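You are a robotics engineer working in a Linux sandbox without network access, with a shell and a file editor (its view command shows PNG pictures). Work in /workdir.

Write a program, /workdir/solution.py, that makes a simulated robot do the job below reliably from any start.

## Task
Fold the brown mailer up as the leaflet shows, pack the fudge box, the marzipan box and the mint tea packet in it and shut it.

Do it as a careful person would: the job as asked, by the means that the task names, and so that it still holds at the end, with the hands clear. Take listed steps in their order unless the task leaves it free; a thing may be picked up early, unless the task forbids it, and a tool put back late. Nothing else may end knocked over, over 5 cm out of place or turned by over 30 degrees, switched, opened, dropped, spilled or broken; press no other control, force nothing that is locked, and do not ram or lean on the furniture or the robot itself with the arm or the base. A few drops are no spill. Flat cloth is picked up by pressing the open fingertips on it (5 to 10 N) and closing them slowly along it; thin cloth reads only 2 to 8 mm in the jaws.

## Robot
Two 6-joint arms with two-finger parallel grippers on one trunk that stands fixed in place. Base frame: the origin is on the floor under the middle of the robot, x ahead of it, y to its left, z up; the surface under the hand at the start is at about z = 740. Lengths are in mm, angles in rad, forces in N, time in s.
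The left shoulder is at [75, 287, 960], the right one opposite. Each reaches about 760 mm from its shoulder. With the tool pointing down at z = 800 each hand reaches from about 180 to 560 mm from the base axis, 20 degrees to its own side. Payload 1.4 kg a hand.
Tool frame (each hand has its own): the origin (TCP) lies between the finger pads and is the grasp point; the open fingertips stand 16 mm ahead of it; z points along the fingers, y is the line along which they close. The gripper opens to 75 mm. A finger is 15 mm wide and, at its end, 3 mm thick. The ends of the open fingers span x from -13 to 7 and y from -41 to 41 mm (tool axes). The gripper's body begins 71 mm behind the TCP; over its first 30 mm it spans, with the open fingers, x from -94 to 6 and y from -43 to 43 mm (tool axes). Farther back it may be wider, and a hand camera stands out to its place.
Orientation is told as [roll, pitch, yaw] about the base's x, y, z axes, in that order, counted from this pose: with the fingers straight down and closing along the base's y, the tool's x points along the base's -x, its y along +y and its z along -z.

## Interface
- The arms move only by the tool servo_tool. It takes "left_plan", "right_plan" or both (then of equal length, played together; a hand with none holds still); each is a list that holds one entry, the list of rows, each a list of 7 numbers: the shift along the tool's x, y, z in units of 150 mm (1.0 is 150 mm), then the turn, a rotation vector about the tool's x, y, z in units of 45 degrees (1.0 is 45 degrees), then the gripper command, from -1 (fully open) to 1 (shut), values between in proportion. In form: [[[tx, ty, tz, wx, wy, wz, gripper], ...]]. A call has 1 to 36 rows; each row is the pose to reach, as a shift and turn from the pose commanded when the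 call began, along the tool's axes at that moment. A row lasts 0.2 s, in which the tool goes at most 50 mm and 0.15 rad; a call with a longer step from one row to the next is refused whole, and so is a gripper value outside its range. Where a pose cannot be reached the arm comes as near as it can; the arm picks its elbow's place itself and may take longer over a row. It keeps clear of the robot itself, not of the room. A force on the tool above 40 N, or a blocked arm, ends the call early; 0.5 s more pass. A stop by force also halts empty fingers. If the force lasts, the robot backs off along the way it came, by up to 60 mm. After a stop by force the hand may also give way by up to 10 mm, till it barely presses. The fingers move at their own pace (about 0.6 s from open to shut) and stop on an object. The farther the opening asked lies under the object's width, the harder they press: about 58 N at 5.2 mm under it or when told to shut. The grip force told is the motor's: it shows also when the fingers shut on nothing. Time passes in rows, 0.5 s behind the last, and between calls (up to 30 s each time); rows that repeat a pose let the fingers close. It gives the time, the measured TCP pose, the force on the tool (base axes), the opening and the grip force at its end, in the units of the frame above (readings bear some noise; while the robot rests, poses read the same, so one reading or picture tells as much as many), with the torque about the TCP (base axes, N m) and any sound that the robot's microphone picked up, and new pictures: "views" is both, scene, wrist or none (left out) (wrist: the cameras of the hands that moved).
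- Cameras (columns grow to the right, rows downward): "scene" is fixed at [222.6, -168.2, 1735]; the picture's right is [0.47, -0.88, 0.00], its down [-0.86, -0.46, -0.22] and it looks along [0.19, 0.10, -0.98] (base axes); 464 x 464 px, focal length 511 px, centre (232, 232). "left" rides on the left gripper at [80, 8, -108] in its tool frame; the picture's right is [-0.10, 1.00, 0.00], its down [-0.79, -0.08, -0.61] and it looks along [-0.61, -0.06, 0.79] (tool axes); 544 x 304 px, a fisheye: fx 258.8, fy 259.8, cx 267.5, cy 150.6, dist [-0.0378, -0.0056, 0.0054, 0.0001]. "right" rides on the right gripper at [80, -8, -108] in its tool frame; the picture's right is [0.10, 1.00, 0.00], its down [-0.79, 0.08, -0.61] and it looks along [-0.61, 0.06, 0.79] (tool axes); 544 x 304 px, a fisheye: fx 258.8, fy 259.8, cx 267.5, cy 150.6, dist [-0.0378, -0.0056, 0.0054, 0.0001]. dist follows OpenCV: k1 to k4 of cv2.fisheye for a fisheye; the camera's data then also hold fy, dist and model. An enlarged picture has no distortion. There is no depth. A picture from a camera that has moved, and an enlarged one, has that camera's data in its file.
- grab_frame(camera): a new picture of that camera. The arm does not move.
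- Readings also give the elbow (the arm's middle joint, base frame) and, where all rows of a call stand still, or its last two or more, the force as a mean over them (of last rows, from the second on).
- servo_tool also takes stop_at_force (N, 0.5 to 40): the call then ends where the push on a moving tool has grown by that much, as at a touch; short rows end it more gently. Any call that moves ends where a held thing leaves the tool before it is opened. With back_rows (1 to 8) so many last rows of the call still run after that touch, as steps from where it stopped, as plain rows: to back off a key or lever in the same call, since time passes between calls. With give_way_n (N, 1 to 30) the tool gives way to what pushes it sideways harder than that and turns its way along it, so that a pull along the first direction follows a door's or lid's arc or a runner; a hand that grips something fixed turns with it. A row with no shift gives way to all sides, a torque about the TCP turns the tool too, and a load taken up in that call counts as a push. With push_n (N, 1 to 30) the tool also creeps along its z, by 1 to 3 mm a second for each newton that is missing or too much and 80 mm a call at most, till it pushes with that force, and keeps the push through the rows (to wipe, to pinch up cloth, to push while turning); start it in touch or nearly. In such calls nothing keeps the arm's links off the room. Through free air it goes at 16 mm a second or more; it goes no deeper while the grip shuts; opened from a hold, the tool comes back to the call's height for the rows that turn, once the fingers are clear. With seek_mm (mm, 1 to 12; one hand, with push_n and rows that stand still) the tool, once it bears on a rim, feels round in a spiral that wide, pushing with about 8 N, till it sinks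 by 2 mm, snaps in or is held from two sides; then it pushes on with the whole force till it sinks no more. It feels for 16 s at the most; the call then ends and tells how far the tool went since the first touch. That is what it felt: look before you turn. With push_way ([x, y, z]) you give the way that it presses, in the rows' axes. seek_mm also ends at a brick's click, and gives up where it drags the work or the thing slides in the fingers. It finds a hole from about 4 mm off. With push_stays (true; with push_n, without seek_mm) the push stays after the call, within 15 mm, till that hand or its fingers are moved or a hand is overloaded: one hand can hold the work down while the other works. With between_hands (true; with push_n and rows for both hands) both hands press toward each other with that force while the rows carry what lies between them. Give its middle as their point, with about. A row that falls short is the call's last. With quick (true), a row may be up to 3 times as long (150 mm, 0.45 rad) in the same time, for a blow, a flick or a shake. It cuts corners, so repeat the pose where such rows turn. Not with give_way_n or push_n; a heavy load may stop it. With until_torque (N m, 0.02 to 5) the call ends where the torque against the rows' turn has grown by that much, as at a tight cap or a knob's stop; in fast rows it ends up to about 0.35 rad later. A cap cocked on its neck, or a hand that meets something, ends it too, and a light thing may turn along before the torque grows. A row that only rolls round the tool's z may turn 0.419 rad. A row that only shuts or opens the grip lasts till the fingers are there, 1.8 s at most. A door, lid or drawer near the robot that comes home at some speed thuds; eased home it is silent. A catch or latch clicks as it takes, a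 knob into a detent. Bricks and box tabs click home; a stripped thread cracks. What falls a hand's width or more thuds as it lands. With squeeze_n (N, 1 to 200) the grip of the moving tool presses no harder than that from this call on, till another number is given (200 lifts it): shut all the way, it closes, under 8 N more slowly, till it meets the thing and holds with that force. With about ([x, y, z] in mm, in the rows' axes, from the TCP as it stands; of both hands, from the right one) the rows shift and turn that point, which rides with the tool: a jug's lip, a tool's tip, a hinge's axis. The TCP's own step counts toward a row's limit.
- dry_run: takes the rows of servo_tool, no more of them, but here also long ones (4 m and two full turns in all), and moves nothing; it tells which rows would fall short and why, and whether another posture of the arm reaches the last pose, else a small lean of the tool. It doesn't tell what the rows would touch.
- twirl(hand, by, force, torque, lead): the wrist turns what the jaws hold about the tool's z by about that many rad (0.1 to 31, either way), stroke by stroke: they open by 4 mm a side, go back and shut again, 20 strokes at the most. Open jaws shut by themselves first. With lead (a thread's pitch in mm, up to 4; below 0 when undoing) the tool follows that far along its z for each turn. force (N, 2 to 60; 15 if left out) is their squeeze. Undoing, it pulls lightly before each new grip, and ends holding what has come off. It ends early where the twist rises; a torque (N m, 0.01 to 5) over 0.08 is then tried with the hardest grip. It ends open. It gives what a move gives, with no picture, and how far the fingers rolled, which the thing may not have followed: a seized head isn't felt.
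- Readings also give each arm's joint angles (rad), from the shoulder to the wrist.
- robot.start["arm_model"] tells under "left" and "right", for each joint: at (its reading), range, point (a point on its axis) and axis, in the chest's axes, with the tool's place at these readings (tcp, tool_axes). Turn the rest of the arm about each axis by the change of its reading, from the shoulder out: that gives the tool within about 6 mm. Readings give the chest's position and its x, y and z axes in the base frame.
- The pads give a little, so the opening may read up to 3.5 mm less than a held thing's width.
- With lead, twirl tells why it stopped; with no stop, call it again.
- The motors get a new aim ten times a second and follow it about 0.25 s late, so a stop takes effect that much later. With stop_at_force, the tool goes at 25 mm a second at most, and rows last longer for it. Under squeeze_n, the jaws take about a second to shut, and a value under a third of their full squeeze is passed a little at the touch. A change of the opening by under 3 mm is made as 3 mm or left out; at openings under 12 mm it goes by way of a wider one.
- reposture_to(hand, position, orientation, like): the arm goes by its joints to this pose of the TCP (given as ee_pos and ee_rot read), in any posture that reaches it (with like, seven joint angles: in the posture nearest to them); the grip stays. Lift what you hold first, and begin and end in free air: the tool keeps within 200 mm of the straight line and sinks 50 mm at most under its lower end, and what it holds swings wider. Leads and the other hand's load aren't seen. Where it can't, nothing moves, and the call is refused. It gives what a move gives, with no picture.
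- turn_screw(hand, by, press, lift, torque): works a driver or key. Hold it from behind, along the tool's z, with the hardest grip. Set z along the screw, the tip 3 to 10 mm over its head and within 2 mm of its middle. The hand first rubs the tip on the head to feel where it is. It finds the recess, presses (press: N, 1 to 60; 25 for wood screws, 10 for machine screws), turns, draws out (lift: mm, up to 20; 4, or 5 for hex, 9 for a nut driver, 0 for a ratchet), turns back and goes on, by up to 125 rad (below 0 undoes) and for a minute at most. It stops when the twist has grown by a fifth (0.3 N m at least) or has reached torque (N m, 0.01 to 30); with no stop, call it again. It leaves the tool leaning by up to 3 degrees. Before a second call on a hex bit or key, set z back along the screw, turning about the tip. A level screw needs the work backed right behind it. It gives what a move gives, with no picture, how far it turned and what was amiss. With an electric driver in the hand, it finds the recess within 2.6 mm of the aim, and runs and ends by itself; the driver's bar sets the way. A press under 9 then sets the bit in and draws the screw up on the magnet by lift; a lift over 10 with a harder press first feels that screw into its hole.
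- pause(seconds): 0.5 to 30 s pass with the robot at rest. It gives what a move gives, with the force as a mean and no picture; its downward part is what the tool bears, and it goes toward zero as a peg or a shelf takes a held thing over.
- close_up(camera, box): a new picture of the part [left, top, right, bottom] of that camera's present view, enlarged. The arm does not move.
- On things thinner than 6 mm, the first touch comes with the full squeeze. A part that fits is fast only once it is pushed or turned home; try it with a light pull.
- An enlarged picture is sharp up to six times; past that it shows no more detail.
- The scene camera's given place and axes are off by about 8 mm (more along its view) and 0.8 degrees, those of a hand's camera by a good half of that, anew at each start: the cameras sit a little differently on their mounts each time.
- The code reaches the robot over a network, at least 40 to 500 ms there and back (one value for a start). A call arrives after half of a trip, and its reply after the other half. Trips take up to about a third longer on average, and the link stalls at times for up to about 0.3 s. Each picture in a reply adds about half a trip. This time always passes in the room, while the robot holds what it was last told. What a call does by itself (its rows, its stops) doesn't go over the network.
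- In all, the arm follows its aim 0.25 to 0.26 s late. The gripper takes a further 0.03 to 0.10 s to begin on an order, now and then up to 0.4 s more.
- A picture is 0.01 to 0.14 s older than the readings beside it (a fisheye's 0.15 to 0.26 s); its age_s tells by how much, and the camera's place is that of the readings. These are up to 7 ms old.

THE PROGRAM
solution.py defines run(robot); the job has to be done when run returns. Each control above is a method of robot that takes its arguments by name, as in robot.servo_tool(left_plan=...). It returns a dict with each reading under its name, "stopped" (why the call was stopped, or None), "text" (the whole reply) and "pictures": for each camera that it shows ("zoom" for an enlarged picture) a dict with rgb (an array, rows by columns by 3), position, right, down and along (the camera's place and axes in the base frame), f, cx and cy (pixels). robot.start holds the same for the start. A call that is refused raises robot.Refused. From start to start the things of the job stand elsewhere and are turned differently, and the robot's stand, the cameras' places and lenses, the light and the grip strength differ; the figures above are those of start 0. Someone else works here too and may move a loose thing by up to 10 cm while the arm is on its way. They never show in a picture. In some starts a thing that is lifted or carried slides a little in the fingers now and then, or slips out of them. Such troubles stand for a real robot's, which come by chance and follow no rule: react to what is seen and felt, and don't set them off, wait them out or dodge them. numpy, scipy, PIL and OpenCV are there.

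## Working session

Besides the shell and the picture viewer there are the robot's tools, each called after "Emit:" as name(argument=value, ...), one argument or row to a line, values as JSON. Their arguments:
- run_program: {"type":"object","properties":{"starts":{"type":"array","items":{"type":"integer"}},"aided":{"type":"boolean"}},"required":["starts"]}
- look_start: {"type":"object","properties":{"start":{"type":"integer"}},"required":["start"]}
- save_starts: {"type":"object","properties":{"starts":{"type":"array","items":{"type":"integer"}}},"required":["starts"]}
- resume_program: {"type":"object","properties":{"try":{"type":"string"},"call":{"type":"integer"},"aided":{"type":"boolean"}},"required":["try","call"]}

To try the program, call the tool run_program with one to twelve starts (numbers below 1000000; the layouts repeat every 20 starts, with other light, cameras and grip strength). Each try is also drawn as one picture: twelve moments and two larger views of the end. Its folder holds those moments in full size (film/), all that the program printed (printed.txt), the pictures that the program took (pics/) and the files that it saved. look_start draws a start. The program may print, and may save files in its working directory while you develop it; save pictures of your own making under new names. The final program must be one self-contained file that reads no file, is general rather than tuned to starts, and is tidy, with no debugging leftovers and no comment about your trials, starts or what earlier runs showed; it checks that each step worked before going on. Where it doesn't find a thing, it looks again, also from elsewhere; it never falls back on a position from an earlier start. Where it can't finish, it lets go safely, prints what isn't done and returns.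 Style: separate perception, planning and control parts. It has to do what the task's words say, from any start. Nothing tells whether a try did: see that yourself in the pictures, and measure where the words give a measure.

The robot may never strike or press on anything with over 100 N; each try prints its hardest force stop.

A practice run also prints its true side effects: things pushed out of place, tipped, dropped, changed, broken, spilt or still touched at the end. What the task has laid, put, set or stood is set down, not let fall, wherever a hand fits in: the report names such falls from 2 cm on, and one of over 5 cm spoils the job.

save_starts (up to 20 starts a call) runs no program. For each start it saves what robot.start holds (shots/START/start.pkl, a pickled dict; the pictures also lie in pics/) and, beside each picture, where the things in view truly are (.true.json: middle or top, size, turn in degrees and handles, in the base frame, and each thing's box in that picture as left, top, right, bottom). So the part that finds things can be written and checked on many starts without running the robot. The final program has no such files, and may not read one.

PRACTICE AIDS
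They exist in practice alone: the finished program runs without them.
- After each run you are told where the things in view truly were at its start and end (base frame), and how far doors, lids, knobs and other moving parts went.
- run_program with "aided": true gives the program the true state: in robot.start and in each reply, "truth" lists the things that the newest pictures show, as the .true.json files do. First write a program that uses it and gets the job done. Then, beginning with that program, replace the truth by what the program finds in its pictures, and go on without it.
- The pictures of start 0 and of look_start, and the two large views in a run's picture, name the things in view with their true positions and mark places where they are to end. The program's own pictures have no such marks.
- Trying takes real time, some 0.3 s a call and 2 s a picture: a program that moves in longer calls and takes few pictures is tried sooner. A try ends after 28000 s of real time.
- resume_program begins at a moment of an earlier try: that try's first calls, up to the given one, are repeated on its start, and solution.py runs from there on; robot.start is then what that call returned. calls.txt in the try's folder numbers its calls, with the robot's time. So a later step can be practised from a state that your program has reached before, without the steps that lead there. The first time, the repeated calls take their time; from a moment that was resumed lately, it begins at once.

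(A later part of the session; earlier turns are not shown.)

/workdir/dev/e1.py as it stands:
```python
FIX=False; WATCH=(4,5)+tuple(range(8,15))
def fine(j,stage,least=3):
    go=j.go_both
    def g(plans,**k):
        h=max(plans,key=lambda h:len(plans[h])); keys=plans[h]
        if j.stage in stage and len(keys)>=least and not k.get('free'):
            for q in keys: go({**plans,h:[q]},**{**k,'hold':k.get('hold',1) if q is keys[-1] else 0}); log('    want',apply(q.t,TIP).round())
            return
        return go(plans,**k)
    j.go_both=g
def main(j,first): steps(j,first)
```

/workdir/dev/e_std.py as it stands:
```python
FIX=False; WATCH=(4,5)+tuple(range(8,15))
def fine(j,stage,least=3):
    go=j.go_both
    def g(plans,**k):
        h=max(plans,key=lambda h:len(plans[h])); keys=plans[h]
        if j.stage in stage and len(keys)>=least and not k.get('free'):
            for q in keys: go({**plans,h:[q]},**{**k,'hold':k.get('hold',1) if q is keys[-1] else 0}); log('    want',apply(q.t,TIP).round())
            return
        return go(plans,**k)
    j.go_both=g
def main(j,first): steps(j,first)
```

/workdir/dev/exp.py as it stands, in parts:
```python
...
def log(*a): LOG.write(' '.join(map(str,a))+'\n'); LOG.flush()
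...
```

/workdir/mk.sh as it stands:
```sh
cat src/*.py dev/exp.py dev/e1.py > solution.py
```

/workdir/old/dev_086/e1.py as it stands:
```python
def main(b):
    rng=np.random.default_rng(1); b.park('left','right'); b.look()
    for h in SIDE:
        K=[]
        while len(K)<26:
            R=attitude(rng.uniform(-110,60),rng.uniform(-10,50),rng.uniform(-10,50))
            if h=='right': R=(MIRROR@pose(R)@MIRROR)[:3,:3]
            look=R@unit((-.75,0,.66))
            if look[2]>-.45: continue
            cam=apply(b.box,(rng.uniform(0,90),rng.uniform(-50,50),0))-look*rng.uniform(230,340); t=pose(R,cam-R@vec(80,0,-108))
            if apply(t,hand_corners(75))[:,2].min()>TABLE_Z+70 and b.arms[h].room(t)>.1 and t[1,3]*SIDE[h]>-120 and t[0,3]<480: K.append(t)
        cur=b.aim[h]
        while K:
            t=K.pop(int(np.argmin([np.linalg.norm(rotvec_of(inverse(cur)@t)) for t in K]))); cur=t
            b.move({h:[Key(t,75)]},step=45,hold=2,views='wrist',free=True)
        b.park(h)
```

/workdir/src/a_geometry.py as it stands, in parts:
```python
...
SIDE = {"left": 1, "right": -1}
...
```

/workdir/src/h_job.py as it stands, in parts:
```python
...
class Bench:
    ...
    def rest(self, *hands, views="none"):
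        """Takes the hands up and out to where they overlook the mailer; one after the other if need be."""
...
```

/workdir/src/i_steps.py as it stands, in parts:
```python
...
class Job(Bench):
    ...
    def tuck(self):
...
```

Emit:
run_program(
  starts=[15,17,6,8,9,12],
  aided=true,
)

```text
start 15: the program ran to its end; ended at 965 s after 325 calls; force stops 0; side effects: none; picture: runs/124_start15/film.png
truly, at the start (base frame, mm): brown mailer middle [287.0, 115.0, 741.0], turned -102.0 degrees; fudge box middle [471.0, 314.0, 749.0], turned -77.0 degrees; brown mailer inside top [291.0, 114.0, 743.0], turned -102.0 degrees; marzipan box middle [359.0, -109.0, 749.0], turned -67.0 degrees; mint tea packet middle [455.0, -166.0, 749.0], turned -180.0 degrees; brown mailer left outer wall middle [313.0, 237.0, 741.0], turned to -0.0 degrees (shut 90.0, open 0.0); brown mailer right wall top middle [255.0, -42.0, 741.0], turned to 0.0 degrees (shut 90.0, open 0.0); brown mailer right outer wall middle [262.0, -7.0, 741.0], turned to -0.0 degrees (shut 90.0, open 0.0); brown mailer right inner wall middle [248.0, -75.0, 741.0], turned to 0.0 degrees (shut 90.0, open 0.0); brown mailer back wall middle [376.0, 96.0, 741.0], turned to -0.0 degrees (shut 90.0, open 0.0); brown mailer front wall middle [199.0, 133.0, 741.0], turned to 0.0 degrees (shut 90.0, open 0.0); brown mailer left back ear middle [398.0, 210.0, 741.0], turned to 0.0 degrees (shut 90.0, open 0.0); brown mailer left wall top middle [320.0, 271.0, 741.0], turned to 0.0 degrees (shut 90.0, open 0.0); brown mailer left front ear middle [224.0, 247.0, 741.0], turned to -0.0 degrees (shut 90.0, open 0.0); brown mailer right back ear middle [351.0, -17.0, 741.0], turned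 to 0.0 degrees (shut 90.0, open 0.0); brown mailer right front ear middle [176.0, 19.0, 741.0], turned to -0.0 degrees (shut 90.0, open 0.0)
truly, at the end (base frame, mm): brown mailer middle [340.0, 26.0, 741.0], turned -90.0 degrees; fudge box middle [341.0, 77.0, 752.0], turned -2.0 degrees; marzipan box middle [341.0, 29.0, 752.0], turned 0.0 degrees; mint tea packet middle [345.0, -28.0, 752.0], turned 179.0 degrees; brown mailer right lid wing middle [336.0, -54.0, 818.0], turned to 95.4 degrees (shut 90.0, open 0.0); brown mailer right wall top middle [340.0, -65.0, 805.0], turned to 80.6 degrees (shut 90.0, open 0.0); brown mailer left lid wing middle [337.0, 104.0, 818.0], turned to 98.0 degrees (shut 90.0, open 0.0); brown mailer left wall top middle [341.0, 116.0, 805.0], turned to 86.5 degrees (shut 90.0, open 0.0); brown mailer right outer wall middle [340.0, -68.0, 773.0], turned to 89.6 degrees (shut 90.0, open 0.0); brown mailer right inner wall middle [340.0, -61.0, 775.0], turned to 98.7 degrees (shut 90.0, open 0.0); brown mailer left outer wall middle [341.0, 119.0, 773.0], turned to 89.6 degrees (shut 90.0, open 0.0); long slat middle [361.0, -303.0, 770.0], turned -180.0 degrees; brown mailer tuck flap middle [276.0, 26.0, 862.0], turned to 48.4 degrees (shut 90.0, open 0.0); short slat middle [361.0, -343.0, 770.0], turned -180.0 degrees; brown mailer lid middle [350.0, 26.0, 837.0], turned to 54.8 degrees (shut 90.0, open 0.0); long slat middle [361.0, -383.0, 770.0], turned -180.0 degrees
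truly, parts that move: brown mailer left outer wall turns from 90 (shut) to 0 (open) degrees: -0 at the start, -0 to 90.4 on the way, 89.6 at the end; brown mailer right wall top turns from 90 (shut) to 0 (open) degrees: 0 at the start, 0 to 98.4 on the way, 80.6 at the end; brown mailer right outer wall turns from 90 (shut) to 0 (open) degrees: -0 at the start, -0 to 90.4 on the way, 89.6 at the end; brown mailer right inner wall turns from 90 (shut) to 0 (open) degrees: 0 at the start, -0.1 to 107.5 on the way, 98.7 at the end; brown mailer back wall turns from 90 (shut) to 0 (open) degrees: -0 at the start, -0 to 92.1 on the way, 91.2 at the end; brown mailer front wall turns from 90 (shut) to 0 (open) degrees: 0 at the start, 0 to 142.9 on the way, 91 at the end; brown mailer left back ear turns from 90 (shut) to 0 (open) degrees: 0 at the start, 0 to 150.6 on the way, 89.5 at the end; brown mailer left wall top turns from 90 (shut) to 0 (open) degrees: 0 at the start, 0 to 88.6 on the way, 86.5 at the end

start 17: the program ran to its end; ended at 986 s after 334 calls; force stops 0; side effects: none; picture: runs/124_start17/film.png
truly, at the start (base frame, mm): brown mailer middle [408.0, -32.0, 741.0], turned -55.0 degrees; fudge box middle [329.0, 350.0, 749.0], turned 2.0 degrees; brown mailer inside top [411.0, -29.0, 743.0], turned -55.0 degrees; marzipan box middle [629.0, -128.0, 749.0], turned 79.0 degrees; mint tea packet middle [623.0, -234.0, 749.0], turned -176.0 degrees; brown mailer left wall top middle [316.0, 99.0, 741.0], turned to 0.0 degrees (shut 90.0, open 0.0); brown mailer left inner wall middle [297.0, 128.0, 741.0], turned to 0.0 degrees (shut 90.0, open 0.0); brown mailer left outer wall middle [336.0, 71.0, 741.0], turned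 to -0.0 degrees (shut 90.0, open 0.0); brown mailer left back ear middle [414.0, 115.0, 741.0], turned to 0.0 degrees (shut 90.0, open 0.0); brown mailer left front ear middle [268.0, 13.0, 741.0], turned to -0.0 degrees (shut 90.0, open 0.0); brown mailer left lid wing middle [495.0, 158.0, 741.0], turned to 0.0 degrees (shut 90.0, open 0.0); brown mailer back wall middle [482.0, 20.0, 741.0], turned to -0.0 degrees (shut 90.0, open 0.0); brown mailer front wall middle [334.0, -83.0, 741.0], turned to 0.0 degrees (shut 90.0, open 0.0); short slat middle [411.0, -423.0, 770.0], turned -180.0 degrees; long slat middle [411.0, -383.0, 770.0], turned -180.0 degrees; short slat middle [411.0, -343.0, 770.0], turned -180.0 degrees
truly, at the end (base frame, mm): brown mailer middle [306.0, 22.0, 741.0], turned -94.0 degrees; fudge box middle [313.0, 71.0, 752.0], turned -4.0 degrees; marzipan box middle [302.0, 23.0, 752.0], turned -5.0 degrees; mint tea packet middle [305.0, -29.0, 752.0], turned 176.0 degrees; brown mailer right lid wing middle [296.0, -56.0, 818.0], turned to 96.8 degrees (shut 90.0, open 0.0); brown mailer right wall top middle [299.0, -68.0, 805.0], turned to 82.0 degrees (shut 90.0, open 0.0); brown mailer left lid wing middle [308.0, 101.0, 818.0], turned to 97.9 degrees (shut 90.0, open 0.0); brown mailer left wall top middle [313.0, 112.0, 805.0], turned to 82.9 degrees (shut 90.0, open 0.0); brown mailer right outer wall middle [299.0, -71.0, 773.0], turned to 89.6 degrees (shut 90.0, open 0.0); brown mailer left outer wall middle [313.0, 116.0, 773.0], turned to 89.6 degrees (shut 90.0, open 0.0); brown mailer tuck flap middle [241.0, 27.0, 862.0], turned to 48.1 degrees (shut 90.0, open 0.0); long slat middle [416.0, -283.0, 770.0], turned 178.0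 degrees; brown mailer lid middle [316.0, 22.0, 837.0], turned to 54.8 degrees (shut 90.0, open 0.0); short slat middle [414.0, -323.0, 770.0], turned 178.0 degrees; brown mailer front wall middle [247.0, 27.0, 773.0], turned to 91.0 degrees (shut 90.0, open 0.0); long slat middle [413.0, -363.0, 770.0], turned 178.0 degrees
truly, parts that move: brown mailer left wall top turns from 90 (shut) to 0 (open) degrees: 0 at the start, 0 to 84.3 on the way, 82.9 at the end; brown mailer left inner wall turns from 90 (shut) to 0 (open) degrees: 0 at the start, 0 to 110.5 on the way, 96.4 at the end; brown mailer left outer wall turns from 90 (shut) to 0 (open) degrees: -0 at the start, -0 to 91.4 on the way, 89.6 at the end; brown mailer left back ear turns from 90 (shut) to 0 (open) degrees: 0 at the start, 0 to 151.9 on the way, 89.5 at the end; brown mailer left front ear turns from 90 (shut) to 0 (open) degrees: -0 at the start, -16.5 to 144 on the way, 89.5 at the end; brown mailer left lid wing turns from 90 (shut) to 0 (open) degrees: 0 at the start, 0 to 166.9 on the way, 97.9 at the end; brown mailer back wall turns from 90 (shut) to 0 (open) degrees: -0 at the start, -0 to 91.2 on the way, 91.2 at the end; brown mailer front wall turns from 90 (shut) to 0 (open) degrees: 0 at the start, 0 to 143.9 on the way, 91 at the end

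start 6: the program ran to its end; ended at 952 s after 312 calls; force stops 0; side effects: none; picture: runs/124_start6/film.png
truly, at the start (base frame, mm): brown mailer middle [379.0, 117.0, 741.0], turned -91.0 degrees; fudge box middle [489.0, 316.0, 749.0], turned -178.0 degrees; brown mailer inside top [383.0, 117.0, 743.0], turned -91.0 degrees; marzipan box middle [330.0, -158.0, 749.0], turned -39.0 degrees; mint tea packet middle [574.0, -136.0, 749.0], turned 32.0 degrees; brown mailer right front ear middle [287.0, 3.0, 741.0], turned to -0.0 degrees (shut 90.0, open 0.0); brown mailer left outer wall middle [381.0, 242.0, 741.0], turned to -0.0 degrees (shut 90.0, open 0.0); brown mailer left front ear middle [292.0, 235.0, 741.0], turned to -0.0 degrees (shut 90.0, open 0.0); brown mailer front wall middle [289.0, 119.0, 741.0], turned to 0.0 degrees (shut 90.0, open 0.0); brown mailer left wall top middle [382.0, 277.0, 741.0], turned to 0.0 degrees (shut 90.0, open 0.0); brown mailer right wall top middle [376.0, -43.0, 741.0], turned to 0.0 degrees (shut 90.0, open 0.0); brown mailer right inner wall middle [375.0, -77.0, 741.0], turned to 0.0 degrees (shut 90.0, open 0.0); brown mailer right outer wall middle [376.0, -8.0, 741.0], turned to -0.0 degrees (shut 90.0, open 0.0); brown mailer left back ear middle [470.0, 231.0, 741.0], turned to 0.0 degrees (shut 90.0, open 0.0); brown mailer left inner wall middle [383.0, 311.0, 741.0], turned to 0.0 degrees (shut 90.0, open 0.0); brown mailer back wall middle [469.0, 115.0, 741.0], turned to -0.0 degrees (shut 90.0, open 0.0)
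truly, at the end (base frame, mm): brown mailer middle [343.0, 13.0, 741.0], turned -86.0 degrees; fudge box middle [344.0, 65.0, 752.0], turned -177.0 degrees; marzipan box middle [346.0, 13.0, 752.0], turned 4.0 degrees; mint tea packet middle [352.0, -38.0, 752.0], turned 4.0 degrees; brown mailer right lid wing middle [345.0, -66.0, 818.0], turned to 97.3 degrees (shut 90.0, open 0.0); brown mailer right wall top middle [349.0, -77.0, 805.0], turned to 80.5 degrees (shut 90.0, open 0.0); brown mailer left lid wing middle [334.0, 91.0, 818.0], turned to 97.8 degrees (shut 90.0, open 0.0); brown mailer left wall top middle [336.0, 103.0, 805.0], turned to 84.9 degrees (shut 90.0, open 0.0); brown mailer right outer wall middle [350.0, -80.0, 773.0], turned to 89.6 degrees (shut 90.0, open 0.0); brown mailer left outer wall middle [336.0, 106.0, 773.0], turned to 89.6 degrees (shut 90.0, open 0.0); brown mailer tuck flap middle [278.0, 8.0, 862.0], turned to 47.2 degrees (shut 90.0, open 0.0); long slat middle [411.0, -303.0, 770.0], turned -180.0 degrees; brown mailer lid middle [353.0, 14.0, 837.0], turned to 54.9 degrees (shut 90.0, open 0.0); short slat middle [411.0, -343.0, 770.0], turned -180.0 degrees; brown mailer front wall middle [284.0, 9.0, 773.0], turned to 91.0 degrees (shut 90.0, open 0.0); long slat middle [411.0, -383.0, 770.0], turned -180.0 degrees
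truly, parts that move: brown mailer right front ear turns from 90 (shut) to 0 (open) degrees: -0 at the start, -13 to 142.1 on the way, 89.5 at the end; brown mailer left outer wall turns from 90 (shut) to 0 (open) degrees: -0 at the start, -0 to 90.4 on the way, 89.6 at the end; brown mailer left front ear turns from 90 (shut) to 0 (open) degrees: -0 at the start, -13 to 145.6 on the way, 89.5 at the end; brown mailer front wall turns from 90 (shut) to 0 (open) degrees: 0 at the start, 0 to 142.5 on the way, 91 at the end; brown mailer left wall top turns from 90 (shut) to 0 (open) degrees: 0 at the start, 0 to 87.4 on the way, 84.9 at the end; brown mailer right wall top turns from 90 (shut) to 0 (open) degrees: 0 at the start, 0 to 99 on the way, 80.5 at the end; brown mailer right inner wall turns from 90 (shut) to 0 (open) degrees: 0 at the start, 0 to 106.7 on the way, 98.7 at the end; brown mailer right outer wall turns from 90 (shut) to 0 (open) degrees: -0 at the start, -0 to 90.4 on the way, 89.6 at the end

start 8: the program ran to its end; ended at 1221 s after 390 calls; force stops 0; side effects: none; picture: runs/124_start8/film.png
truly, at the start (base frame, mm): brown mailer middle [378.0, 103.0, 741.0], turned -75.0 degrees; fudge box middle [491.0, 356.0, 749.0], turned -148.0 degrees; brown mailer inside top [382.0, 104.0, 743.0], turned -75.0 degrees; marzipan box middle [360.0, -174.0, 749.0], turned 133.0 degrees; mint tea packet middle [566.0, -54.0, 749.0], turned -12.0 degrees; brown mailer left wall top middle [336.0, 258.0, 741.0], turned to -0.0 degrees (shut 90.0, open 0.0); brown mailer left outer wall middle [345.0, 224.0, 741.0], turned to -0.0 degrees (shut 90.0, open 0.0); brown mailer right front ear middle [323.0, -32.0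, 741.0], turned to -0.0 degrees (shut 90.0, open 0.0); brown mailer left inner wall middle [326.0, 291.0, 741.0], turned to -0.0 degrees (shut 90.0, open 0.0); brown mailer left front ear middle [261.0, 192.0, 741.0], turned to -0.0 degrees (shut 90.0, open 0.0); brown mailer left back ear middle [433.0, 239.0, 741.0], turned to 0.0 degrees (shut 90.0, open 0.0); brown mailer front wall middle [291.0, 79.0, 741.0], turned to 0.0 degrees (shut 90.0, open 0.0); brown mailer right outer wall middle [411.0, -17.0, 741.0], turned to -0.0 degrees (shut 90.0, open 0.0); brown mailer right wall top middle [420.0, -51.0, 741.0], turned to 0.0 degrees (shut 90.0, open 0.0); brown mailer right inner wall middle [430.0, -84.0, 741.0], turned to 0.0 degrees (shut 90.0, open 0.0); brown mailer back wall middle [465.0, 127.0, 741.0], turned to -0.0 degrees (shut 90.0, open 0.0)
truly, at the end (base frame, mm): brown mailer middle [329.0, 23.0, 741.0], turned -91.0 degrees; fudge box middle [335.0, 77.0, 752.0], turned 178.0 degrees; marzipan box middle [334.0, 25.0, 752.0], turned 179.0 degrees; mint tea packet middle [337.0, -31.0, 752.0], turned -2.0 degrees; brown mailer right lid wing middle [324.0, -57.0, 818.0], turned to 94.9 degrees (shut 90.0, open 0.0); brown mailer right wall top middle [328.0, -67.0, 805.0], turned to 81.0 degrees (shut 90.0, open 0.0); brown mailer left lid wing middle [327.0, 103.0, 818.0], turned to 95.8 degrees (shut 90.0, open 0.0); brown mailer left wall top middle [331.0, 113.0, 805.0], turned to 82.3 degrees (shut 90.0, open 0.0); brown mailer right outer wall middle [328.0, -70.0, 773.0], turned to 89.6 degrees (shut 90.0, open 0.0); brown mailer right inner wall middle [328.0, -63.0, 775.0], turned to 98.2 degrees (shut 90.0, open 0.0); brown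 mailer left outer wall middle [331.0, 117.0, 773.0], turned to 89.6 degrees (shut 90.0, open 0.0); long slat middle [411.0, -253.0, 770.0], turned -180.0 degrees; short slat middle [411.0, -293.0, 770.0], turned -180.0 degrees; brown mailer tuck flap middle [265.0, 24.0, 861.0], turned to 48.7 degrees (shut 90.0, open 0.0); brown mailer lid middle [339.0, 23.0, 837.0], turned to 54.8 degrees (shut 90.0, open 0.0); long slat middle [411.0, -333.0, 770.0], turned -180.0 degrees
truly, parts that move: brown mailer left wall top turns from 90 (shut) to 0 (open) degrees: -0 at the start, -0 to 84 on the way, 82.3 at the end; brown mailer left outer wall turns from 90 (shut) to 0 (open) degrees: -0 at the start, -0 to 90.4 on the way, 89.6 at the end; brown mailer right front ear turns from 90 (shut) to 0 (open) degrees: -0 at the start, -13.8 to 141.3 on the way, 89.5 at the end; brown mailer left inner wall turns from 90 (shut) to 0 (open) degrees: -0 at the start, -0 to 111.6 on the way, 97 at the end; brown mailer left front ear turns from 90 (shut) to 0 (open) degrees: -0 at the start, -13.8 to 144 on the way, 89.5 at the end; brown mailer left back ear turns from 90 (shut) to 0 (open) degrees: 0 at the start, 0 to 151 on the way, 89.5 at the end; brown mailer front wall turns from 90 (shut) to 0 (open) degrees: 0 at the start, 0 to 142.9 on the way, 90.9 at the end; brown mailer right outer wall turns from 90 (shut) to 0 (open) degrees: -0 at the start, -0 to 90.4 on the way, 89.6 at the end

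start 9: the program ran to its end; ended at 1117 s after 339 calls; force stops 1, the hardest at 40 N; side effects: none; picture: runs/124_start9/film.png
truly, at the start (base frame, mm): brown mailer middle [409.0, 113.0, 741.0], turned -93.0 degrees; fudge box middle [565.0, 299.0, 749.0], turned -146.0 degrees; brown mailer inside top [413.0, 112.0, 743.0], turned -93.0 degrees; marzipan box middle [415.0, -169.0, 749.0], turned -38.0 degrees; mint tea packet middle [585.0, -213.0, 749.0], turned -86.0 degrees; brown mailer front wall middle [319.0, 118.0, 741.0], turned to 0.0 degrees (shut 90.0, open 0.0); brown mailer right inner wall middle [397.0, -81.0, 741.0], turned to 0.0 degrees (shut 90.0, open 0.0); brown mailer right wall top middle [399.0, -47.0, 741.0], turned to 0.0 degrees (shut 90.0, open 0.0); brown mailer left front ear middle [327.0, 234.0, 741.0], turned to -0.0 degrees (shut 90.0, open 0.0); brown mailer right front ear middle [313.0, 2.0, 741.0], turned to -0.0 degrees (shut 90.0, open 0.0); brown mailer right outer wall middle [401.0, -12.0, 741.0], turned to -0.0 degrees (shut 90.0, open 0.0); brown mailer left outer wall middle [416.0, 237.0, 741.0], turned to -0.0 degrees (shut 90.0, open 0.0); brown mailer left wall top middle [418.0, 272.0, 741.0], turned to 0.0 degrees (shut 90.0, open 0.0); brown mailer back wall middle [499.0, 107.0, 741.0], turned to -0.0 degrees (shut 90.0, open 0.0); brown mailer right back ear middle [491.0, -9.0, 741.0], turned to 0.0 degrees (shut 90.0, open 0.0); brown mailer left inner wall middle [420.0, 306.0, 741.0], turned to 0.0 degrees (shut 90.0, open 0.0)
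truly, at the end (base frame, mm): brown mailer middle [333.0, 32.0, 741.0], turned -90.0 degrees; fudge box middle [334.0, 82.0, 752.0], turned -179.0 degrees; marzipan box middle [334.0, 30.0, 752.0], turned 1.0 degrees; mint tea packet middle [339.0, -20.0, 752.0], turned -179.0 degrees; brown mailer right lid wing middle [330.0, -48.0, 818.0], turned to 96.3 degrees (shut 90.0, open 0.0); brown mailer right wall top middle [333.0, -59.0, 805.0], turned to 81.1 degrees (shut 90.0, open 0.0); brown mailer left lid wing middle [329.0, 110.0, 818.0], turned to 98.4 degrees (shut 90.0, open 0.0); brown mailer left wall top middle [332.0, 122.0, 805.0], turned to 82.8 degrees (shut 90.0, open 0.0); brown mailer right outer wall middle [333.0, -62.0, 773.0], turned to 89.6 degrees (shut 90.0, open 0.0); brown mailer left outer wall middle [332.0, 125.0, 773.0], turned to 89.6 degrees (shut 90.0, open 0.0); brown mailer tuck flap middle [268.0, 31.0, 862.0], turned to 48.3 degrees (shut 90.0, open 0.0); brown mailer lid middle [343.0, 32.0, 837.0], turned to 54.8 degrees (shut 90.0, open 0.0); long slat middle [461.0, -303.0, 770.0], turned -180.0 degrees; brown mailer front wall middle [274.0, 31.0, 773.0], turned to 90.9 degrees (shut 90.0, open 0.0); short slat middle [461.0, -343.0, 770.0], turned -180.0 degrees; long slat middle [461.0, -383.0, 770.0], turned -180.0 degrees
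truly, parts that move: brown mailer front wall turns from 90 (shut) to 0 (open) degrees: 0 at the start, 0 to 143.1 on the way, 90.9 at the end; brown mailer right inner wall turns from 90 (shut) to 0 (open) degrees: 0 at the start, -0.1 to 105.9 on the way, 98.2 at the end; brown mailer right wall top turns from 90 (shut) to 0 (open) degrees: 0 at the start, 0 to 97.6 on the way, 81.1 at the end; brown mailer left front ear turns from 90 (shut) to 0 (open) degrees: -0 at the start, -14.2 to 142.8 on the way, 89.5 at the end; brown mailer right front ear turns from 90 (shut) to 0 (open) degrees: -0 at the start, -14.2 to 144.2 on the way, 89.5 at the end; brown mailer right outer wall turns from 90 (shut) to 0 (open) degrees: -0 at the start, -0 to 90.4 on the way, 89.6 at the end; brown mailer left outer wall turns from 90 (shut) to 0 (open) degrees: -0 at the start, -0 to 90.4 on the way, 89.6 at the end; brown mailer left wall top turns from 90 (shut) to 0 (open) degrees: 0 at the start, 0 to 84.9 on the way, 82.8 at the end

start 12: the program ran to its end; ended at 372 s after 139 calls; force stops 0; side effects: none; picture: runs/124_start12/film.png
truly, at the start (base frame, mm): brown mailer middle [315.0, 97.0, 741.0], turned -89.0 degrees; fudge box middle [535.0, 305.0, 749.0], turned -120.0 degrees; brown mailer inside top [319.0, 97.0, 743.0], turned -89.0 degrees; marzipan box middle [308.0, -214.0, 749.0], turned 102.0 degrees; mint tea packet middle [496.0, -128.0, 749.0], turned -164.0 degrees; brown mailer right inner wall middle [319.0, -97.0, 741.0], turned to 0.0 degrees (shut 90.0, open 0.0); brown mailer right wall top middle [318.0, -63.0, 741.0], turned to 0.0 degrees (shut 90.0, open 0.0); brown mailer right outer wall middle [318.0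, -28.0, 741.0], turned to -0.0 degrees (shut 90.0, open 0.0); brown mailer right back ear middle [407.0, -18.0, 741.0], turned to 0.0 degrees (shut 90.0, open 0.0); brown mailer right front ear middle [228.0, -21.0, 741.0], turned to -0.0 degrees (shut 90.0, open 0.0); brown mailer left outer wall middle [313.0, 222.0, 741.0], turned to -0.0 degrees (shut 90.0, open 0.0); brown mailer left front ear middle [224.0, 211.0, 741.0], turned to -0.0 degrees (shut 90.0, open 0.0); brown mailer front wall middle [225.0, 95.0, 741.0], turned to 0.0 degrees (shut 90.0, open 0.0); brown mailer left wall top middle [313.0, 257.0, 741.0], turned to 0.0 degrees (shut 90.0, open 0.0); brown mailer left back ear middle [402.0, 215.0, 741.0], turned to 0.0 degrees (shut 90.0, open 0.0); brown mailer back wall middle [406.0, 98.0, 741.0], turned to -0.0 degrees (shut 90.0, open 0.0)
truly, at the end (base frame, mm): brown mailer middle [286.0, 70.0, 742.0], turned -93.0 degrees; fudge box middle [532.0, 289.0, 749.0], turned -179.0 degrees; brown mailer inside top [290.0, 70.0, 743.0], turned -93.0 degrees; marzipan box middle [308.0, -214.0, 749.0], turned 102.0 degrees; mint tea packet middle [496.0, -128.0, 749.0], turned -164.0 degrees; brown mailer right inner wall middle [277.0, -124.0, 742.0], turned to -0.1 degrees (shut 90.0, open 0.0); brown mailer left inner wall middle [295.0, 264.0, 743.0], turned to 0.2 degrees (shut 90.0, open 0.0); brown mailer right wall top middle [279.0, -89.0, 742.0], turned to -0.1 degrees (shut 90.0, open 0.0); brown mailer left wall top middle [294.0, 230.0, 742.0], turned to 0.3 degrees (shut 90.0, open 0.0); brown mailer right back ear middle [356.0, -23.0, 779.0], turned to 89.4 degrees (shut 90.0, open 0.0); brown mailer right outer wall middle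 [281.0, -55.0, 742.0], turned to 0.1 degrees (shut 90.0, open 0.0); brown mailer left outer wall middle [292.0, 195.0, 742.0], turned to 0.6 degrees (shut 90.0, open 0.0); brown mailer left back ear middle [364.0, 157.0, 779.0], turned to 89.3 degrees (shut 90.0, open 0.0); brown mailer left front ear middle [203.0, 190.0, 742.0], turned to 1.2 degrees (shut 90.0, open 0.0); brown mailer right lid wing middle [449.0, -43.0, 795.0], turned to 0.0 degrees (shut 90.0, open 0.0); brown mailer right front ear middle [192.0, -42.0, 742.0], turned to -0.0 degrees (shut 90.0, open 0.0)
truly, parts that move: brown mailer right inner wall turns from 90 (shut) to 0 (open) degrees: 0 at the start, -0.1 to 0 on the way, -0.1 at the end; brown mailer right wall top turns from 90 (shut) to 0 (open) degrees: 0 at the start, -0.1 to 0.1 on the way, -0.1 at the end; brown mailer right outer wall turns from 90 (shut) to 0 (open) degrees: -0 at the start, -0 to 0.6 on the way, 0.1 at the end; brown mailer right back ear turns from 90 (shut) to 0 (open) degrees: 0 at the start, 0 to 155.1 on the way, 89.4 at the end; brown mailer right front ear turns from 90 (shut) to 0 (open) degrees: -0 at the start, -0 to -0 on the way, -0 at the end; brown mailer left outer wall turns from 90 (shut) to 0 (open) degrees: -0 at the start, -0 to 1.5 on the way, 0.6 at the end; brown mailer left front ear turns from 90 (shut) to 0 (open) degrees: -0 at the start, -0 to 1.2 on the way, 1.2 at the end; brown mailer front wall turns from 90 (shut) to 0 (open) degrees: 0 at the start, 0 to 0.1 on the way, 0.1 at the end
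```

```bash
cd /workdir; ./sm
```

```text
--- 124_start12 [0] [1] @15 @23 [2] @35 Lbe=20 @46 Lbe=89 [3] @58 Rbe=16 @69 Rbe=89 [4] EASED r -0.00 raise_back_wall 1718 @83 back=13 back:13/16 lid:4/0 EASED r -0.01 raise_back_wall 1715 EASED r -0.04 raise_back_wall 1718 @97 back=20 back:20/24 lid:4/-0 EASED r -0.08 raise_back_wall 1715 EASED r -0.08 raise_back_wall 1718 @111 back=23 back:23/27 lid:4/-1 EASED r -0.13 raise_back_wall 1715 EASED r -0.12 raise_back_wall 1718 
 !! raising the back wall: a pose is out of reach
 @125 back=22 back:22/58 EASED r -0.18 raise_back_wall 1715 EASED r -0.17 raise_back_wall 1718 @139 back=25 
 !! all
 
END stage 4 cpu 15 calls 139 {'Rin': 0, 
--- 124_start15 [0] [1] @17 @25 [2] @37 Lbe=18 @48 Lbe=88 [3] @60 Rbe=15 @71 Rbe=90 [4] @85 back=17 back:17/21 lid:5/-0 EASED r -0.01 raise_back_wall 1715 EASED r -0.02 raise_back_wall 1718 @99 back=39 [5] @103 front=0 base=38 @112 front=79 base=2 front:79/83 [6] @125 Lfe=84 [7] @140n4 Rfe=83 [8] @166 Lout=92 Ltop:83/87 Lin:96/92 [9] @187 Rout=89 [10] @198sh0.81 packed? fudg [28.4 72] (array([-4., 46., 12]), '-1', 0) @211 packed? mint [-70.3 -24.5] (array([0., -50., 12]), '-1', 0) @224sh0.85 packed? marz [-14.5 23.8] (array([-3., 2., 12]), '0', 0) [11] @240sh0.85 flap=56 lid=4 [12] @255n6sh0.65 Rwing=102 Rwing:102/97 lid:3/-1 flap:52/58 [13] @270n6sh0.66 Lwing=103 Rwing:103/97 Lwing:103/99 lid:2/-2 flap:50/58 [14] shut? False 2.1~0.6 sh0.66 -1.6 @281sh0.75 lid=55 Rwing:103/97 Lwing:104/98 shut? False 55.3~0.7 sh0.75 54.6 @292sh0.74 lid=55 Rwing:103/96 Lwing:104/98 shut? False 55.5~0.7 sh0.74 54.8 @303sh0.74 lid=55 Rwing:104/96 Lwing:104/98 shut? False 55.5~0.7 sh0.74 54.8 @314sh0.75 lid=56 Rwing:104/96 Lwing:104/98 shut? False 55.5~0.7 sh0.75 54.8 @325sh0.76 lid=55 Rwing:104/95 Lwing:105/98 shut? False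 55.3~0.7 sh0.76 54.8 
 !! y", line 2054, in shut_lid
 
END stage 14 cpu 50 calls 325 {'Lout': 9
--- 124_start17 [0] [1] EASED r 0.01 bear_down 1424 EASED r 0.01 bear_down 1425 EASED r 0.01 attempt 1573 @14 [2] @26 Lbe=17 @37 Lbe=88 [3] @49 Rbe=0 @61 Rbe=21 @72 Rbe=88 [4] @86 back=16 @100 back=43 [5] @104 front=-1 base=40 @113 front=82 base=1 [6] @126 Lfe=84 [7] @141n4 Rfe=84 [8] @165 Lout=92 [9] @187 Rout=92 [10] @198 packed? fudg [28.5 72.6] (array([-5., 49., 12]), '0', 0) @211 packed? mint [-72 -25.4] (array([1., -50., 12]), '0', 0) @222 @233 packed? marz [-15.6 23.2] (array([-5., 2., 12]), '1', 0) [11] @249 flap=56 lid=4 [12] @264n6sh0.68 Rwing=98 flap:52/58 [13] @279n6sh0.71 Lwing=103 Lwing:103/98 lid:3/-2 flap:50/58 [14] shut? False 3.2~0.6 sh0.71 -1.7 @290sh0.77 lid=56 Lwing:103/98 shut? False 56.3~0.8 sh0.77 54.6 @301sh0.74 lid=56 Lwing:103/97 shut? False 56.3~0.7 sh0.74 54.8 @312sh0.75 lid=56 Lwing:104/96 shut? False 56.5~0.7 sh0.75 54.8 @323 lid=57 Lwing:104/98 shut? False 56.7~0.6 sh0.86 54.8 @334sh0.82 lid=56 Lwing:104/98 shut? False 56.3~0.6 sh0.82 54.8 
 !! y", line 2054, in shut_lid
 
END stage 14 cpu 50 calls 334 {'Ltop': 8
--- 124_start6 [0] [1] @17 @25 [2] @37 Lbe=18 @48 Lbe=89 [3] @60 Rbe=19 @71 Rbe=90 [4] @85 back=41 [5] @89 front=0 base=41 @98 front=79 base=3 front:79/83 [6] @111 Lfe=84 [7] @127n6 Rfe=84 [8] @154 Lout=91 Ltop:82/86 [9] @175 Rout=93 [10] @186 packed? fudg [29.8 74.3] (array([-2., 49., 12]), '0', 0) @199 packed? mint [-69.9 -24.1] (array([-3., -50., 12]), '-2', 0) @212 packed? marz [-16.9 22] (array([-3., 0., 12]), '0', 0) [11] @228sh0.84 flap=56 lid=3 [12] @243n6sh0.80 Rwing=98 flap:54/57 [13] @257n4sh0.81 Lwing=100 [14] shut? False 0.6~0.5 sh0.81 1.4 @268sh0.74 lid=55 shut? False 55.4~0.7 sh0.74 54.6 @279sh0.75 lid=56 shut? False 55.6~0.7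 sh0.75 54.8 @290sh0.76 lid=56 shut? False 55.7~0.7 sh0.76 54.8 @301sh0.77 lid=56 shut? False 55.5~0.7 sh0.77 54.8 @312sh0.83 lid=56 shut? False 55.6~0.7 sh0.83 54.9 
 !! y", line 2054, in shut_lid
 
END stage 14 cpu 46 calls 312 {'Rfe': 90
--- 124_start8 [0] [1] @15 @23 [2] @35 Lbe=1 @47 Lbe=4 @59 Lbe=23 @70 Lbe=88 [3] @82 Rbe=3 @94 Rbe=27 @105 Rbe=89 [4] @119 back=13 lid:4/0 @133 back=25 EASED r -0.00 raise_back_wall 1715 EASED r 0.01 raise_back_wall 1718 @147 back=33 EASED r -0.06 raise_back_wall 1715 EASED r -0.02 raise_back_wall 1718 @161 back=39 [5] @169 front=9 base=0 Rfe:-4/0 Lfe:-4/0 front:9/0 @173 front=0 base=38 @182 front=81 base=1 [6] @197n4 Lfe=85 [7] @210 Rfe=84 [8] @234 Lout=92 [9] @255 Rout=92 [10] @266 packed? fudg [27.9 71.1] (array([-0., 47., 12]), '0', 0) @279 packed? mint [-72.3 -26.6] (array([0., -50., 12]), '-3', 0) @292 packed? marz [-16.5 21.5] (array([-1., 1., 12]), '-1', 0) [11] @308sh0.82 flap=57 lid=2 [12] @323n6sh0.80 Rwing=99 [13] @335 Lwing=100 [14] shut? False -0.6~0.5 sh0.88 0.9 @346sh0.77 lid=55 shut? False 55.3~0.6 sh0.77 54.6 @357sh0.78 lid=55 shut? False 55.5~0.6 sh0.78 54.8 @368sh0.84 lid=55 shut? False 55.4~0.6 sh0.84 54.8 @379sh0.84 lid=55 shut? False 55.3~0.6 sh0.84 54.8 @390sh0.84 lid=55 Lwing:100/96 shut? False 55.5~0.6 sh0.84 54.8 
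 !! y", line 2054, in shut_lid
 
END stage 14 cpu 50 calls 390 {'Ltop': 8
--- 124_start9 [0] [1] @15 @24 @32 [2] @44 Lbe=19 @55 Lbe=90 [3] @67 Rbe=17 @78 Rbe=90 [4] @92 back=16 @106 back=41 [5] @110 front=0 base=41 @119 front=80 base=3 front:80/84 [6] @134n4 Lfe=85 [7] @149n4 Rfe=85 [8] @174 Lout=93 [9] @194 Rout=91 [10] 
 !! packing the fudge box: it is not where it was
 @197 packed? fudg False (array([202., 210., 9]), '1', 0) @212sh0.82 packed? fudg [29 72.9] (array([-1., 48., 12]), '0', 0) @225 packed? mint [-72.4 -26.8] (array([-1., -51., 12]), '-1', 0) @238 packed? marz [-19.1 19.6] (array([-3., -1., 12]), '-1', 0) [11] @254sh0.85 flap=56 lid=4 [12] @269n6sh0.68 Rwing=101 lid:3/-1 flap:51/58 [13] @284n6sh0.72 Lwing=101 lid:2/-2 flap:50/58 [14] shut? False 2.2~0.6 sh0.72 -1.6 
 !! shutting the lid: row 6 (left hand): limit at 40 N 
 @295 lid=52 shut? False 51.8~0.7 sh0.89 50.0 @306sh0.83 lid=57 Rwing:101/98 shut? False 56.6~0.8 sh0.83 54.7 @317sh0.78 lid=56 Rwing:101/97 shut? False 56.2~0.7 sh0.78 54.8 @328sh0.77 lid=56 Rwing:101/97 shut? False 56.0~0.7 sh0.77 54.8 @339sh0.82 lid=56 Rwing:101/96 shut? False 55.9~0.7 sh0.82 54.8 
 !! y", line 2054, in shut_lid
 
END stage 14 cpu 51 calls 339 {'front': 
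```

```bash
cd /workdir; ./lg 124_start6 170 14-14 | head -30; ./lg 122 170 14-14 | head -30
```

```text
--- 124_start6
== 14 shut the lid
shut? False 0.6~0.5 sh0.81 1.4
258 L[81 2 200] F[-4 2 0] w54 lid=-1
 glance sh0.75/20 [1 0 0] d[-2 -1]0.3
259 L[-29 8 127] F[4 -1 2] w54 M[367 26]0 flap=75 lid=48
260 R[75 8 51] F[1 1 2] w0
261 R[67 7 44] F[9 2 -3] w0
262 L[-46 9 76] F[-3 3 4] w75 R[63 7 44] F[2 1 -1] w0 M[363 27]-1 flap=57 lid=80
263 R[92 9 112] F[-1 0 -2] w0 M[361 27]-1
264 R[-39 -210 169] F[5 2 0] w75
265 L[-50 9 70] F[-5 7 23] w74 flap=38 front=91 lid=87
266 L[-54 12 67] F[-2 5 26] w74 flap=34
267 L[-49 4 130] F[0 0 -3] w75 M[362 24]-1 flap=48 lid=55
268 L[-39 210 175] F[-5 1 -1] w75 R[-41 -210 171] F[3 0 -1] w75
S@268 n2 sh0.74 lid=55~0.7 d[-3 2]0.6
shut? False 55.4~0.7 sh0.74 54.6
269 L[-40 6 141] F[0 0 2] w54
 glance sh0.96/44 [1 -1 0] d[-4 3]0.7
270 L[-40 8 121] F[-1 0 3] w54 flap=53 lid=56
271 R[75 7 51] F[0 -1 3] w0
272 R[68 8 45] F[7 1 -2] w0
273 L[-50 9 76] F[-4 3 2] w75 R[63 8 44] F[7 1 -2] w0 M[356 25]-1 flap=51 lid=82
274 R[91 9 113] F[1 1 -4] w0
275 R[-39 -210 169] F[2 0 -2] w75
276 L[-53 9 71] F[-4 6 25] w74 flap=36 lid=87
277 L[-56 12 67] F[-3 6 32] w74 flap=30
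278 L[-50 3 131] F[0 0 -3] w75 M[357 23]-1 flap=48 lid=55
279 L[-41 207 172] F[-6 0 -2] w75 R[-39 -210 171] F[0 1 -2] w75
S@279 n2 sh0.75 lid=56~0.7 d[-4 2]0.4
--- 122_start11
resume 0.7 118_start11/st stage 3
== 14 shut the lid
shut? False 0.6~0.6 sh0.89 2.0
257 L[76 4 201] F[-2 1 2] w54 lid=-1
 glance sh0.77/25 [-1 1 0] d[2 -1]-0.6
258 L[-29 7 126] F[4 -2 2] w54 flap=78 lid=46
259 R[76 9 53] F[0 -1 4] w0
260 R[67 9 43] F[8 1 -4] w0
261 L[-48 7 74] F[-1 3 3] w75 R[62 7 42] F[7 3 -3] w0 M[358 29]0 flap=97 lid=82
262 R[91 8 112] F[-2 1 -2] w0
263 R[-41 -212 168] F[5 1 0] w75
264 L[-50 7 68] F[-4 7 21] w74 flap=88 lid=92
265 L[-54 10 64] F[-2 4 23] w74
266 L[-48 5 127] F[-1 -1 -4] w74
267 L[-36 209 174] F[-5 2 -1] w74 R[-40 -213 171] F[-1 0 -2] w75
268 L[2 180 213] F[0 0 -2] w74 R[0 -179 213] F[-2 0 -4] w75
269 L[-40 210 175] F[0 0 2] w74 R[-43 -209 173] F[0 0 2] w75
S@269 n4 sh0.94 lid=86~0.6 d[-1 0]-1.2 Rwing:101/97 lid:86/92 Lwing:101/97 flap:100/88
270 L[-30 137 81] F[1 1 2] w74
271 L[-43 208 173] F[-5 -1 -1] w74
shut? True 88.7~1.1 sh0.94 91.5
END stage 14 cpu 25 calls 202 {'Rbe': 90, 'Lout': 90, 'Ltop': 80, 'Lfe': 90, 'Rwing': 97, 'Lin': 99, 'Rtop': 80, 'Rout': 90, 'Lbe': 90, 'Rin': 99, 'front': 89, 'lid': 92,
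```

```bash
cd /workdir; ./lg 124_start12 150 4-4 | head -36; ./lg 124_start6 150 4-4 | head -20
```

```text
--- 124_start12
== 4 raise the back wall
70 L[-2 35 66] F[0 0 2] w60
 glance sh0.97/61 [0 2 0] d[-3 0]-0.1
71 L[-7 39 8] F[-6 5 12] w60
72 L[-9 41 5] F[-3 2 26] w60
73 L[-8 41 7] F[-3 2 22] w60
74 R[85 -92 85] F[-9 -7 0] w30
 glance sh0.98/62 [-2 -3 0] d[-1 3]0.1
75 R[76 -92 33] F[0 -1 0] w30
76 R[76 -91 33] F[-4 -3 1] w2 Rbe=89
77 R[45 -92 33] F[1 0 19] w2 back=46
EASED r -0.00 raise_back_wall 1718
78 R[43 -93 31] F[5 -1 21] w2 back=43
79
80 R[64 -93 39] F[-5 -5 -5] w2 M[328 78]-1 back=18
81 L[2 46 56] F[-1 -2 -4] w60 M[317 75]-2 t2
82 R[54 -95 115] F[0 0 -2] w34 M[319 77]-2
83 L[-40 209 175] F[-3 -1 -2] w75 R[-34 -213 176] F[5 3 1] w75
S@83 n2 sh0.96 back=13~1.6 d[-2 1]0.3 back:13/16 lid:4/0
84 L[-3 36 67] F[-1 0 2] w60
 glance sh0.84/44 [1 2 0] d[-3 -1]0.0
85 L[-6 40 8] F[-2 2 14] w60
86 L[-9 42 5] F[-2 2 26] w60
87 L[-8 41 7] F[-1 2 23] w60
88 R[74 -93 91] F[-1 -1 2] w30
 glance sh0.95/55 [-3 -3 0] d[-2 2]0.5
89 R[66 -91 38] F[-1 -3 3] w30
90 R[66 -91 36] F[3 2 2] w2
EASED r -0.01 raise_back_wall 1715
91 R[38 -91 30] F[2 -2 20] w2 Rbe=91 back=56
EASED r -0.04 raise_back_wall 1718
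92 R[37 -91 30] F[3 -2 21] w2 back=54
93
94 R[58 -91 40] F[-6 -5 -6] w2 M[318 76]-2 t1 back=26
95 L[0 46 55] F[0 -1 -3] w60 M[309 74]-2 t1 back=24
--- 124_start6
== 4 raise the back wall
72 L[0 38 66] F[1 1 3] w60
 glance sh0.98/62 [0 2 0] d[-2 0]0.2
73 L[-4 40 8] F[-2 3 8] w60
74 L[-6 43 5] F[0 1 27] w60
75 L[-6 42 6] F[0 1 24] w60
76 R[88 -89 85] F[-10 -6 0] w30
 glance sh0.98/59 [-1 -3 0] d[-2 3]0.6
77 R[76 -92 34] F[-7 -5 1] w30
78 R[76 -91 34] F[4 2 4] w2 Rbe=88
79 R[43 -92 33] F[1 -1 18] w2 back=47
80 R[19 -94 9] F[0 0 19] w2 back=87
81
82 R[34 -93 31] F[-2 -2 10] w2 Rwing=-3 back=50
83 L[1 48 54] F[0 -1 -4] w60 M[344 67]-1
84 R[45 -94 91] F[-2 -1 -2] w34 M[345 68]-1 back=44
85 L[-36 211 173] F[0 0 0] w75 R[-44 -212 172] F[4 3 1] w75
S@85 n2 sh0.96 back=41~1.6 d[-2 1]0.8
```

```bash
cd /workdir; cp dev/e_std.py dev/e1.py; cat >> dev/e1.py <<'E'
def main(j,first): fine(j,[14]); j.stage=14; log('== 14'); j.tuck(); j.rest(*SIDE,views='wrist')
E
sh mk.sh
```

```text
(no output)
```

Emit:
resume_program(
  try="124_start6",
  call=257,
  aided=true,
)

```text
start 6: the program ran to its end; ended at 802 s after 22 calls; force stops 0; side effects: none; picture: runs/125_start6/film.png
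truly, at the start (base frame, mm): brown mailer middle [379.0, 117.0, 741.0], turned -91.0 degrees; fudge box middle [489.0, 316.0, 749.0], turned -178.0 degrees; brown mailer inside top [383.0, 117.0, 743.0], turned -91.0 degrees; marzipan box middle [330.0, -158.0, 749.0], turned -39.0 degrees; mint tea packet middle [574.0, -136.0, 749.0], turned 32.0 degrees; brown mailer right front ear middle [287.0, 3.0, 741.0], turned to -0.0 degrees (shut 90.0, open 0.0); brown mailer left outer wall middle [381.0, 242.0, 741.0], turned to -0.0 degrees (shut 90.0, open 0.0); brown mailer left front ear middle [292.0, 235.0, 741.0], turned to -0.0 degrees (shut 90.0, open 0.0); brown mailer front wall middle [289.0, 119.0, 741.0], turned to 0.0 degrees (shut 90.0, open 0.0); brown mailer left wall top middle [382.0, 277.0, 741.0], turned to 0.0 degrees (shut 90.0, open 0.0); brown mailer right wall top middle [376.0, -43.0, 741.0], turned to 0.0 degrees (shut 90.0, open 0.0); brown mailer right inner wall middle [375.0, -77.0, 741.0], turned to 0.0 degrees (shut 90.0, open 0.0); brown mailer right outer wall middle [376.0, -8.0, 741.0], turned to -0.0 degrees (shut 90.0, open 0.0); brown mailer left back ear middle [470.0, 231.0, 741.0], turned to 0.0 degrees (shut 90.0, open 0.0); brown mailer left inner wall middle [383.0, 311.0, 741.0], turned to 0.0 degrees (shut 90.0, open 0.0); brown mailer back wall middle [469.0, 115.0, 741.0], turned to -0.0 degrees (shut 90.0, open 0.0)
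truly, at the end (base frame, mm): brown mailer middle [362.0, 22.0, 741.0], turned -92.0 degrees; fudge box middle [367.0, 70.0, 752.0], turned 176.0 degrees; mint tea packet middle [362.0, -26.0, 752.0], turned -4.0 degrees; brown mailer right wall top middle [359.0, -68.0, 805.0], turned to 80.4 degrees (shut 90.0, open 0.0); brown mailer left wall top middle [366.0, 112.0, 805.0], turned to 85.1 degrees (shut 90.0, open 0.0); brown mailer right lid wing middle [359.0, -57.0, 791.0], turned to 97.5 degrees (shut 90.0, open 0.0); brown mailer right outer wall middle [359.0, -72.0, 773.0], turned to 89.6 degrees (shut 90.0, open 0.0); brown mailer left lid wing middle [364.0, 101.0, 791.0], turned to 98.3 degrees (shut 90.0, open 0.0); brown mailer left outer wall middle [366.0, 115.0, 773.0], turned to 89.6 degrees (shut 90.0, open 0.0); brown mailer left inner wall middle [366.0, 108.0, 774.0], turned to 94.3 degrees (shut 90.0, open 0.0); long slat middle [411.0, -303.0, 770.0], turned -180.0 degrees; short slat middle [411.0, -343.0, 770.0], turned -180.0 degrees; brown mailer lid middle [366.0, 22.0, 814.0], turned to 81.7 degrees (shut 90.0, open 0.0); brown mailer tuck flap middle [308.0, 24.0, 795.0], turned to 96.0 degrees (shut 90.0, open 0.0); brown mailer front wall middle [303.0, 24.0, 773.0], turned to 89.5 degrees (shut 90.0, open 0.0); long slat middle [411.0, -383.0, 770.0], turned -180.0 degrees
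truly, parts that move: brown mailer right front ear turns from 90 (shut) to 0 (open) degrees: -0 at the start, -13 to 142.1 on the way, 89.5 at the end; brown mailer left outer wall turns from 90 (shut) to 0 (open) degrees: -0 at the start, -0 to 90.4 on the way, 89.6 at the end; brown mailer left front ear turns from 90 (shut) to 0 (open) degrees: -0 at the start, -13 to 145.6 on the way, 89.5 at the end; brown mailer front wall turns from 90 (shut) to 0 (open) degrees: 0 at the start, 0 to 142.5 on the way, 89.5 at the end; brown mailer left wall top turns from 90 (shut) to 0 (open) degrees: 0 at the start, 0 to 87.4 on the way, 85.1 at the end; brown mailer right wall top turns from 90 (shut) to 0 (open) degrees: 0 at the start, 0 to 99 on the way, 80.4 at the end; brown mailer right inner wall turns from 90 (shut) to 0 (open) degrees: 0 at the start, 0 to 106.7 on the way, 98.8 at the end; brown mailer right outer wall turns from 90 (shut) to 0 (open) degrees: -0 at the start, -0 to 90.4 on the way, 89.6 at the end
```

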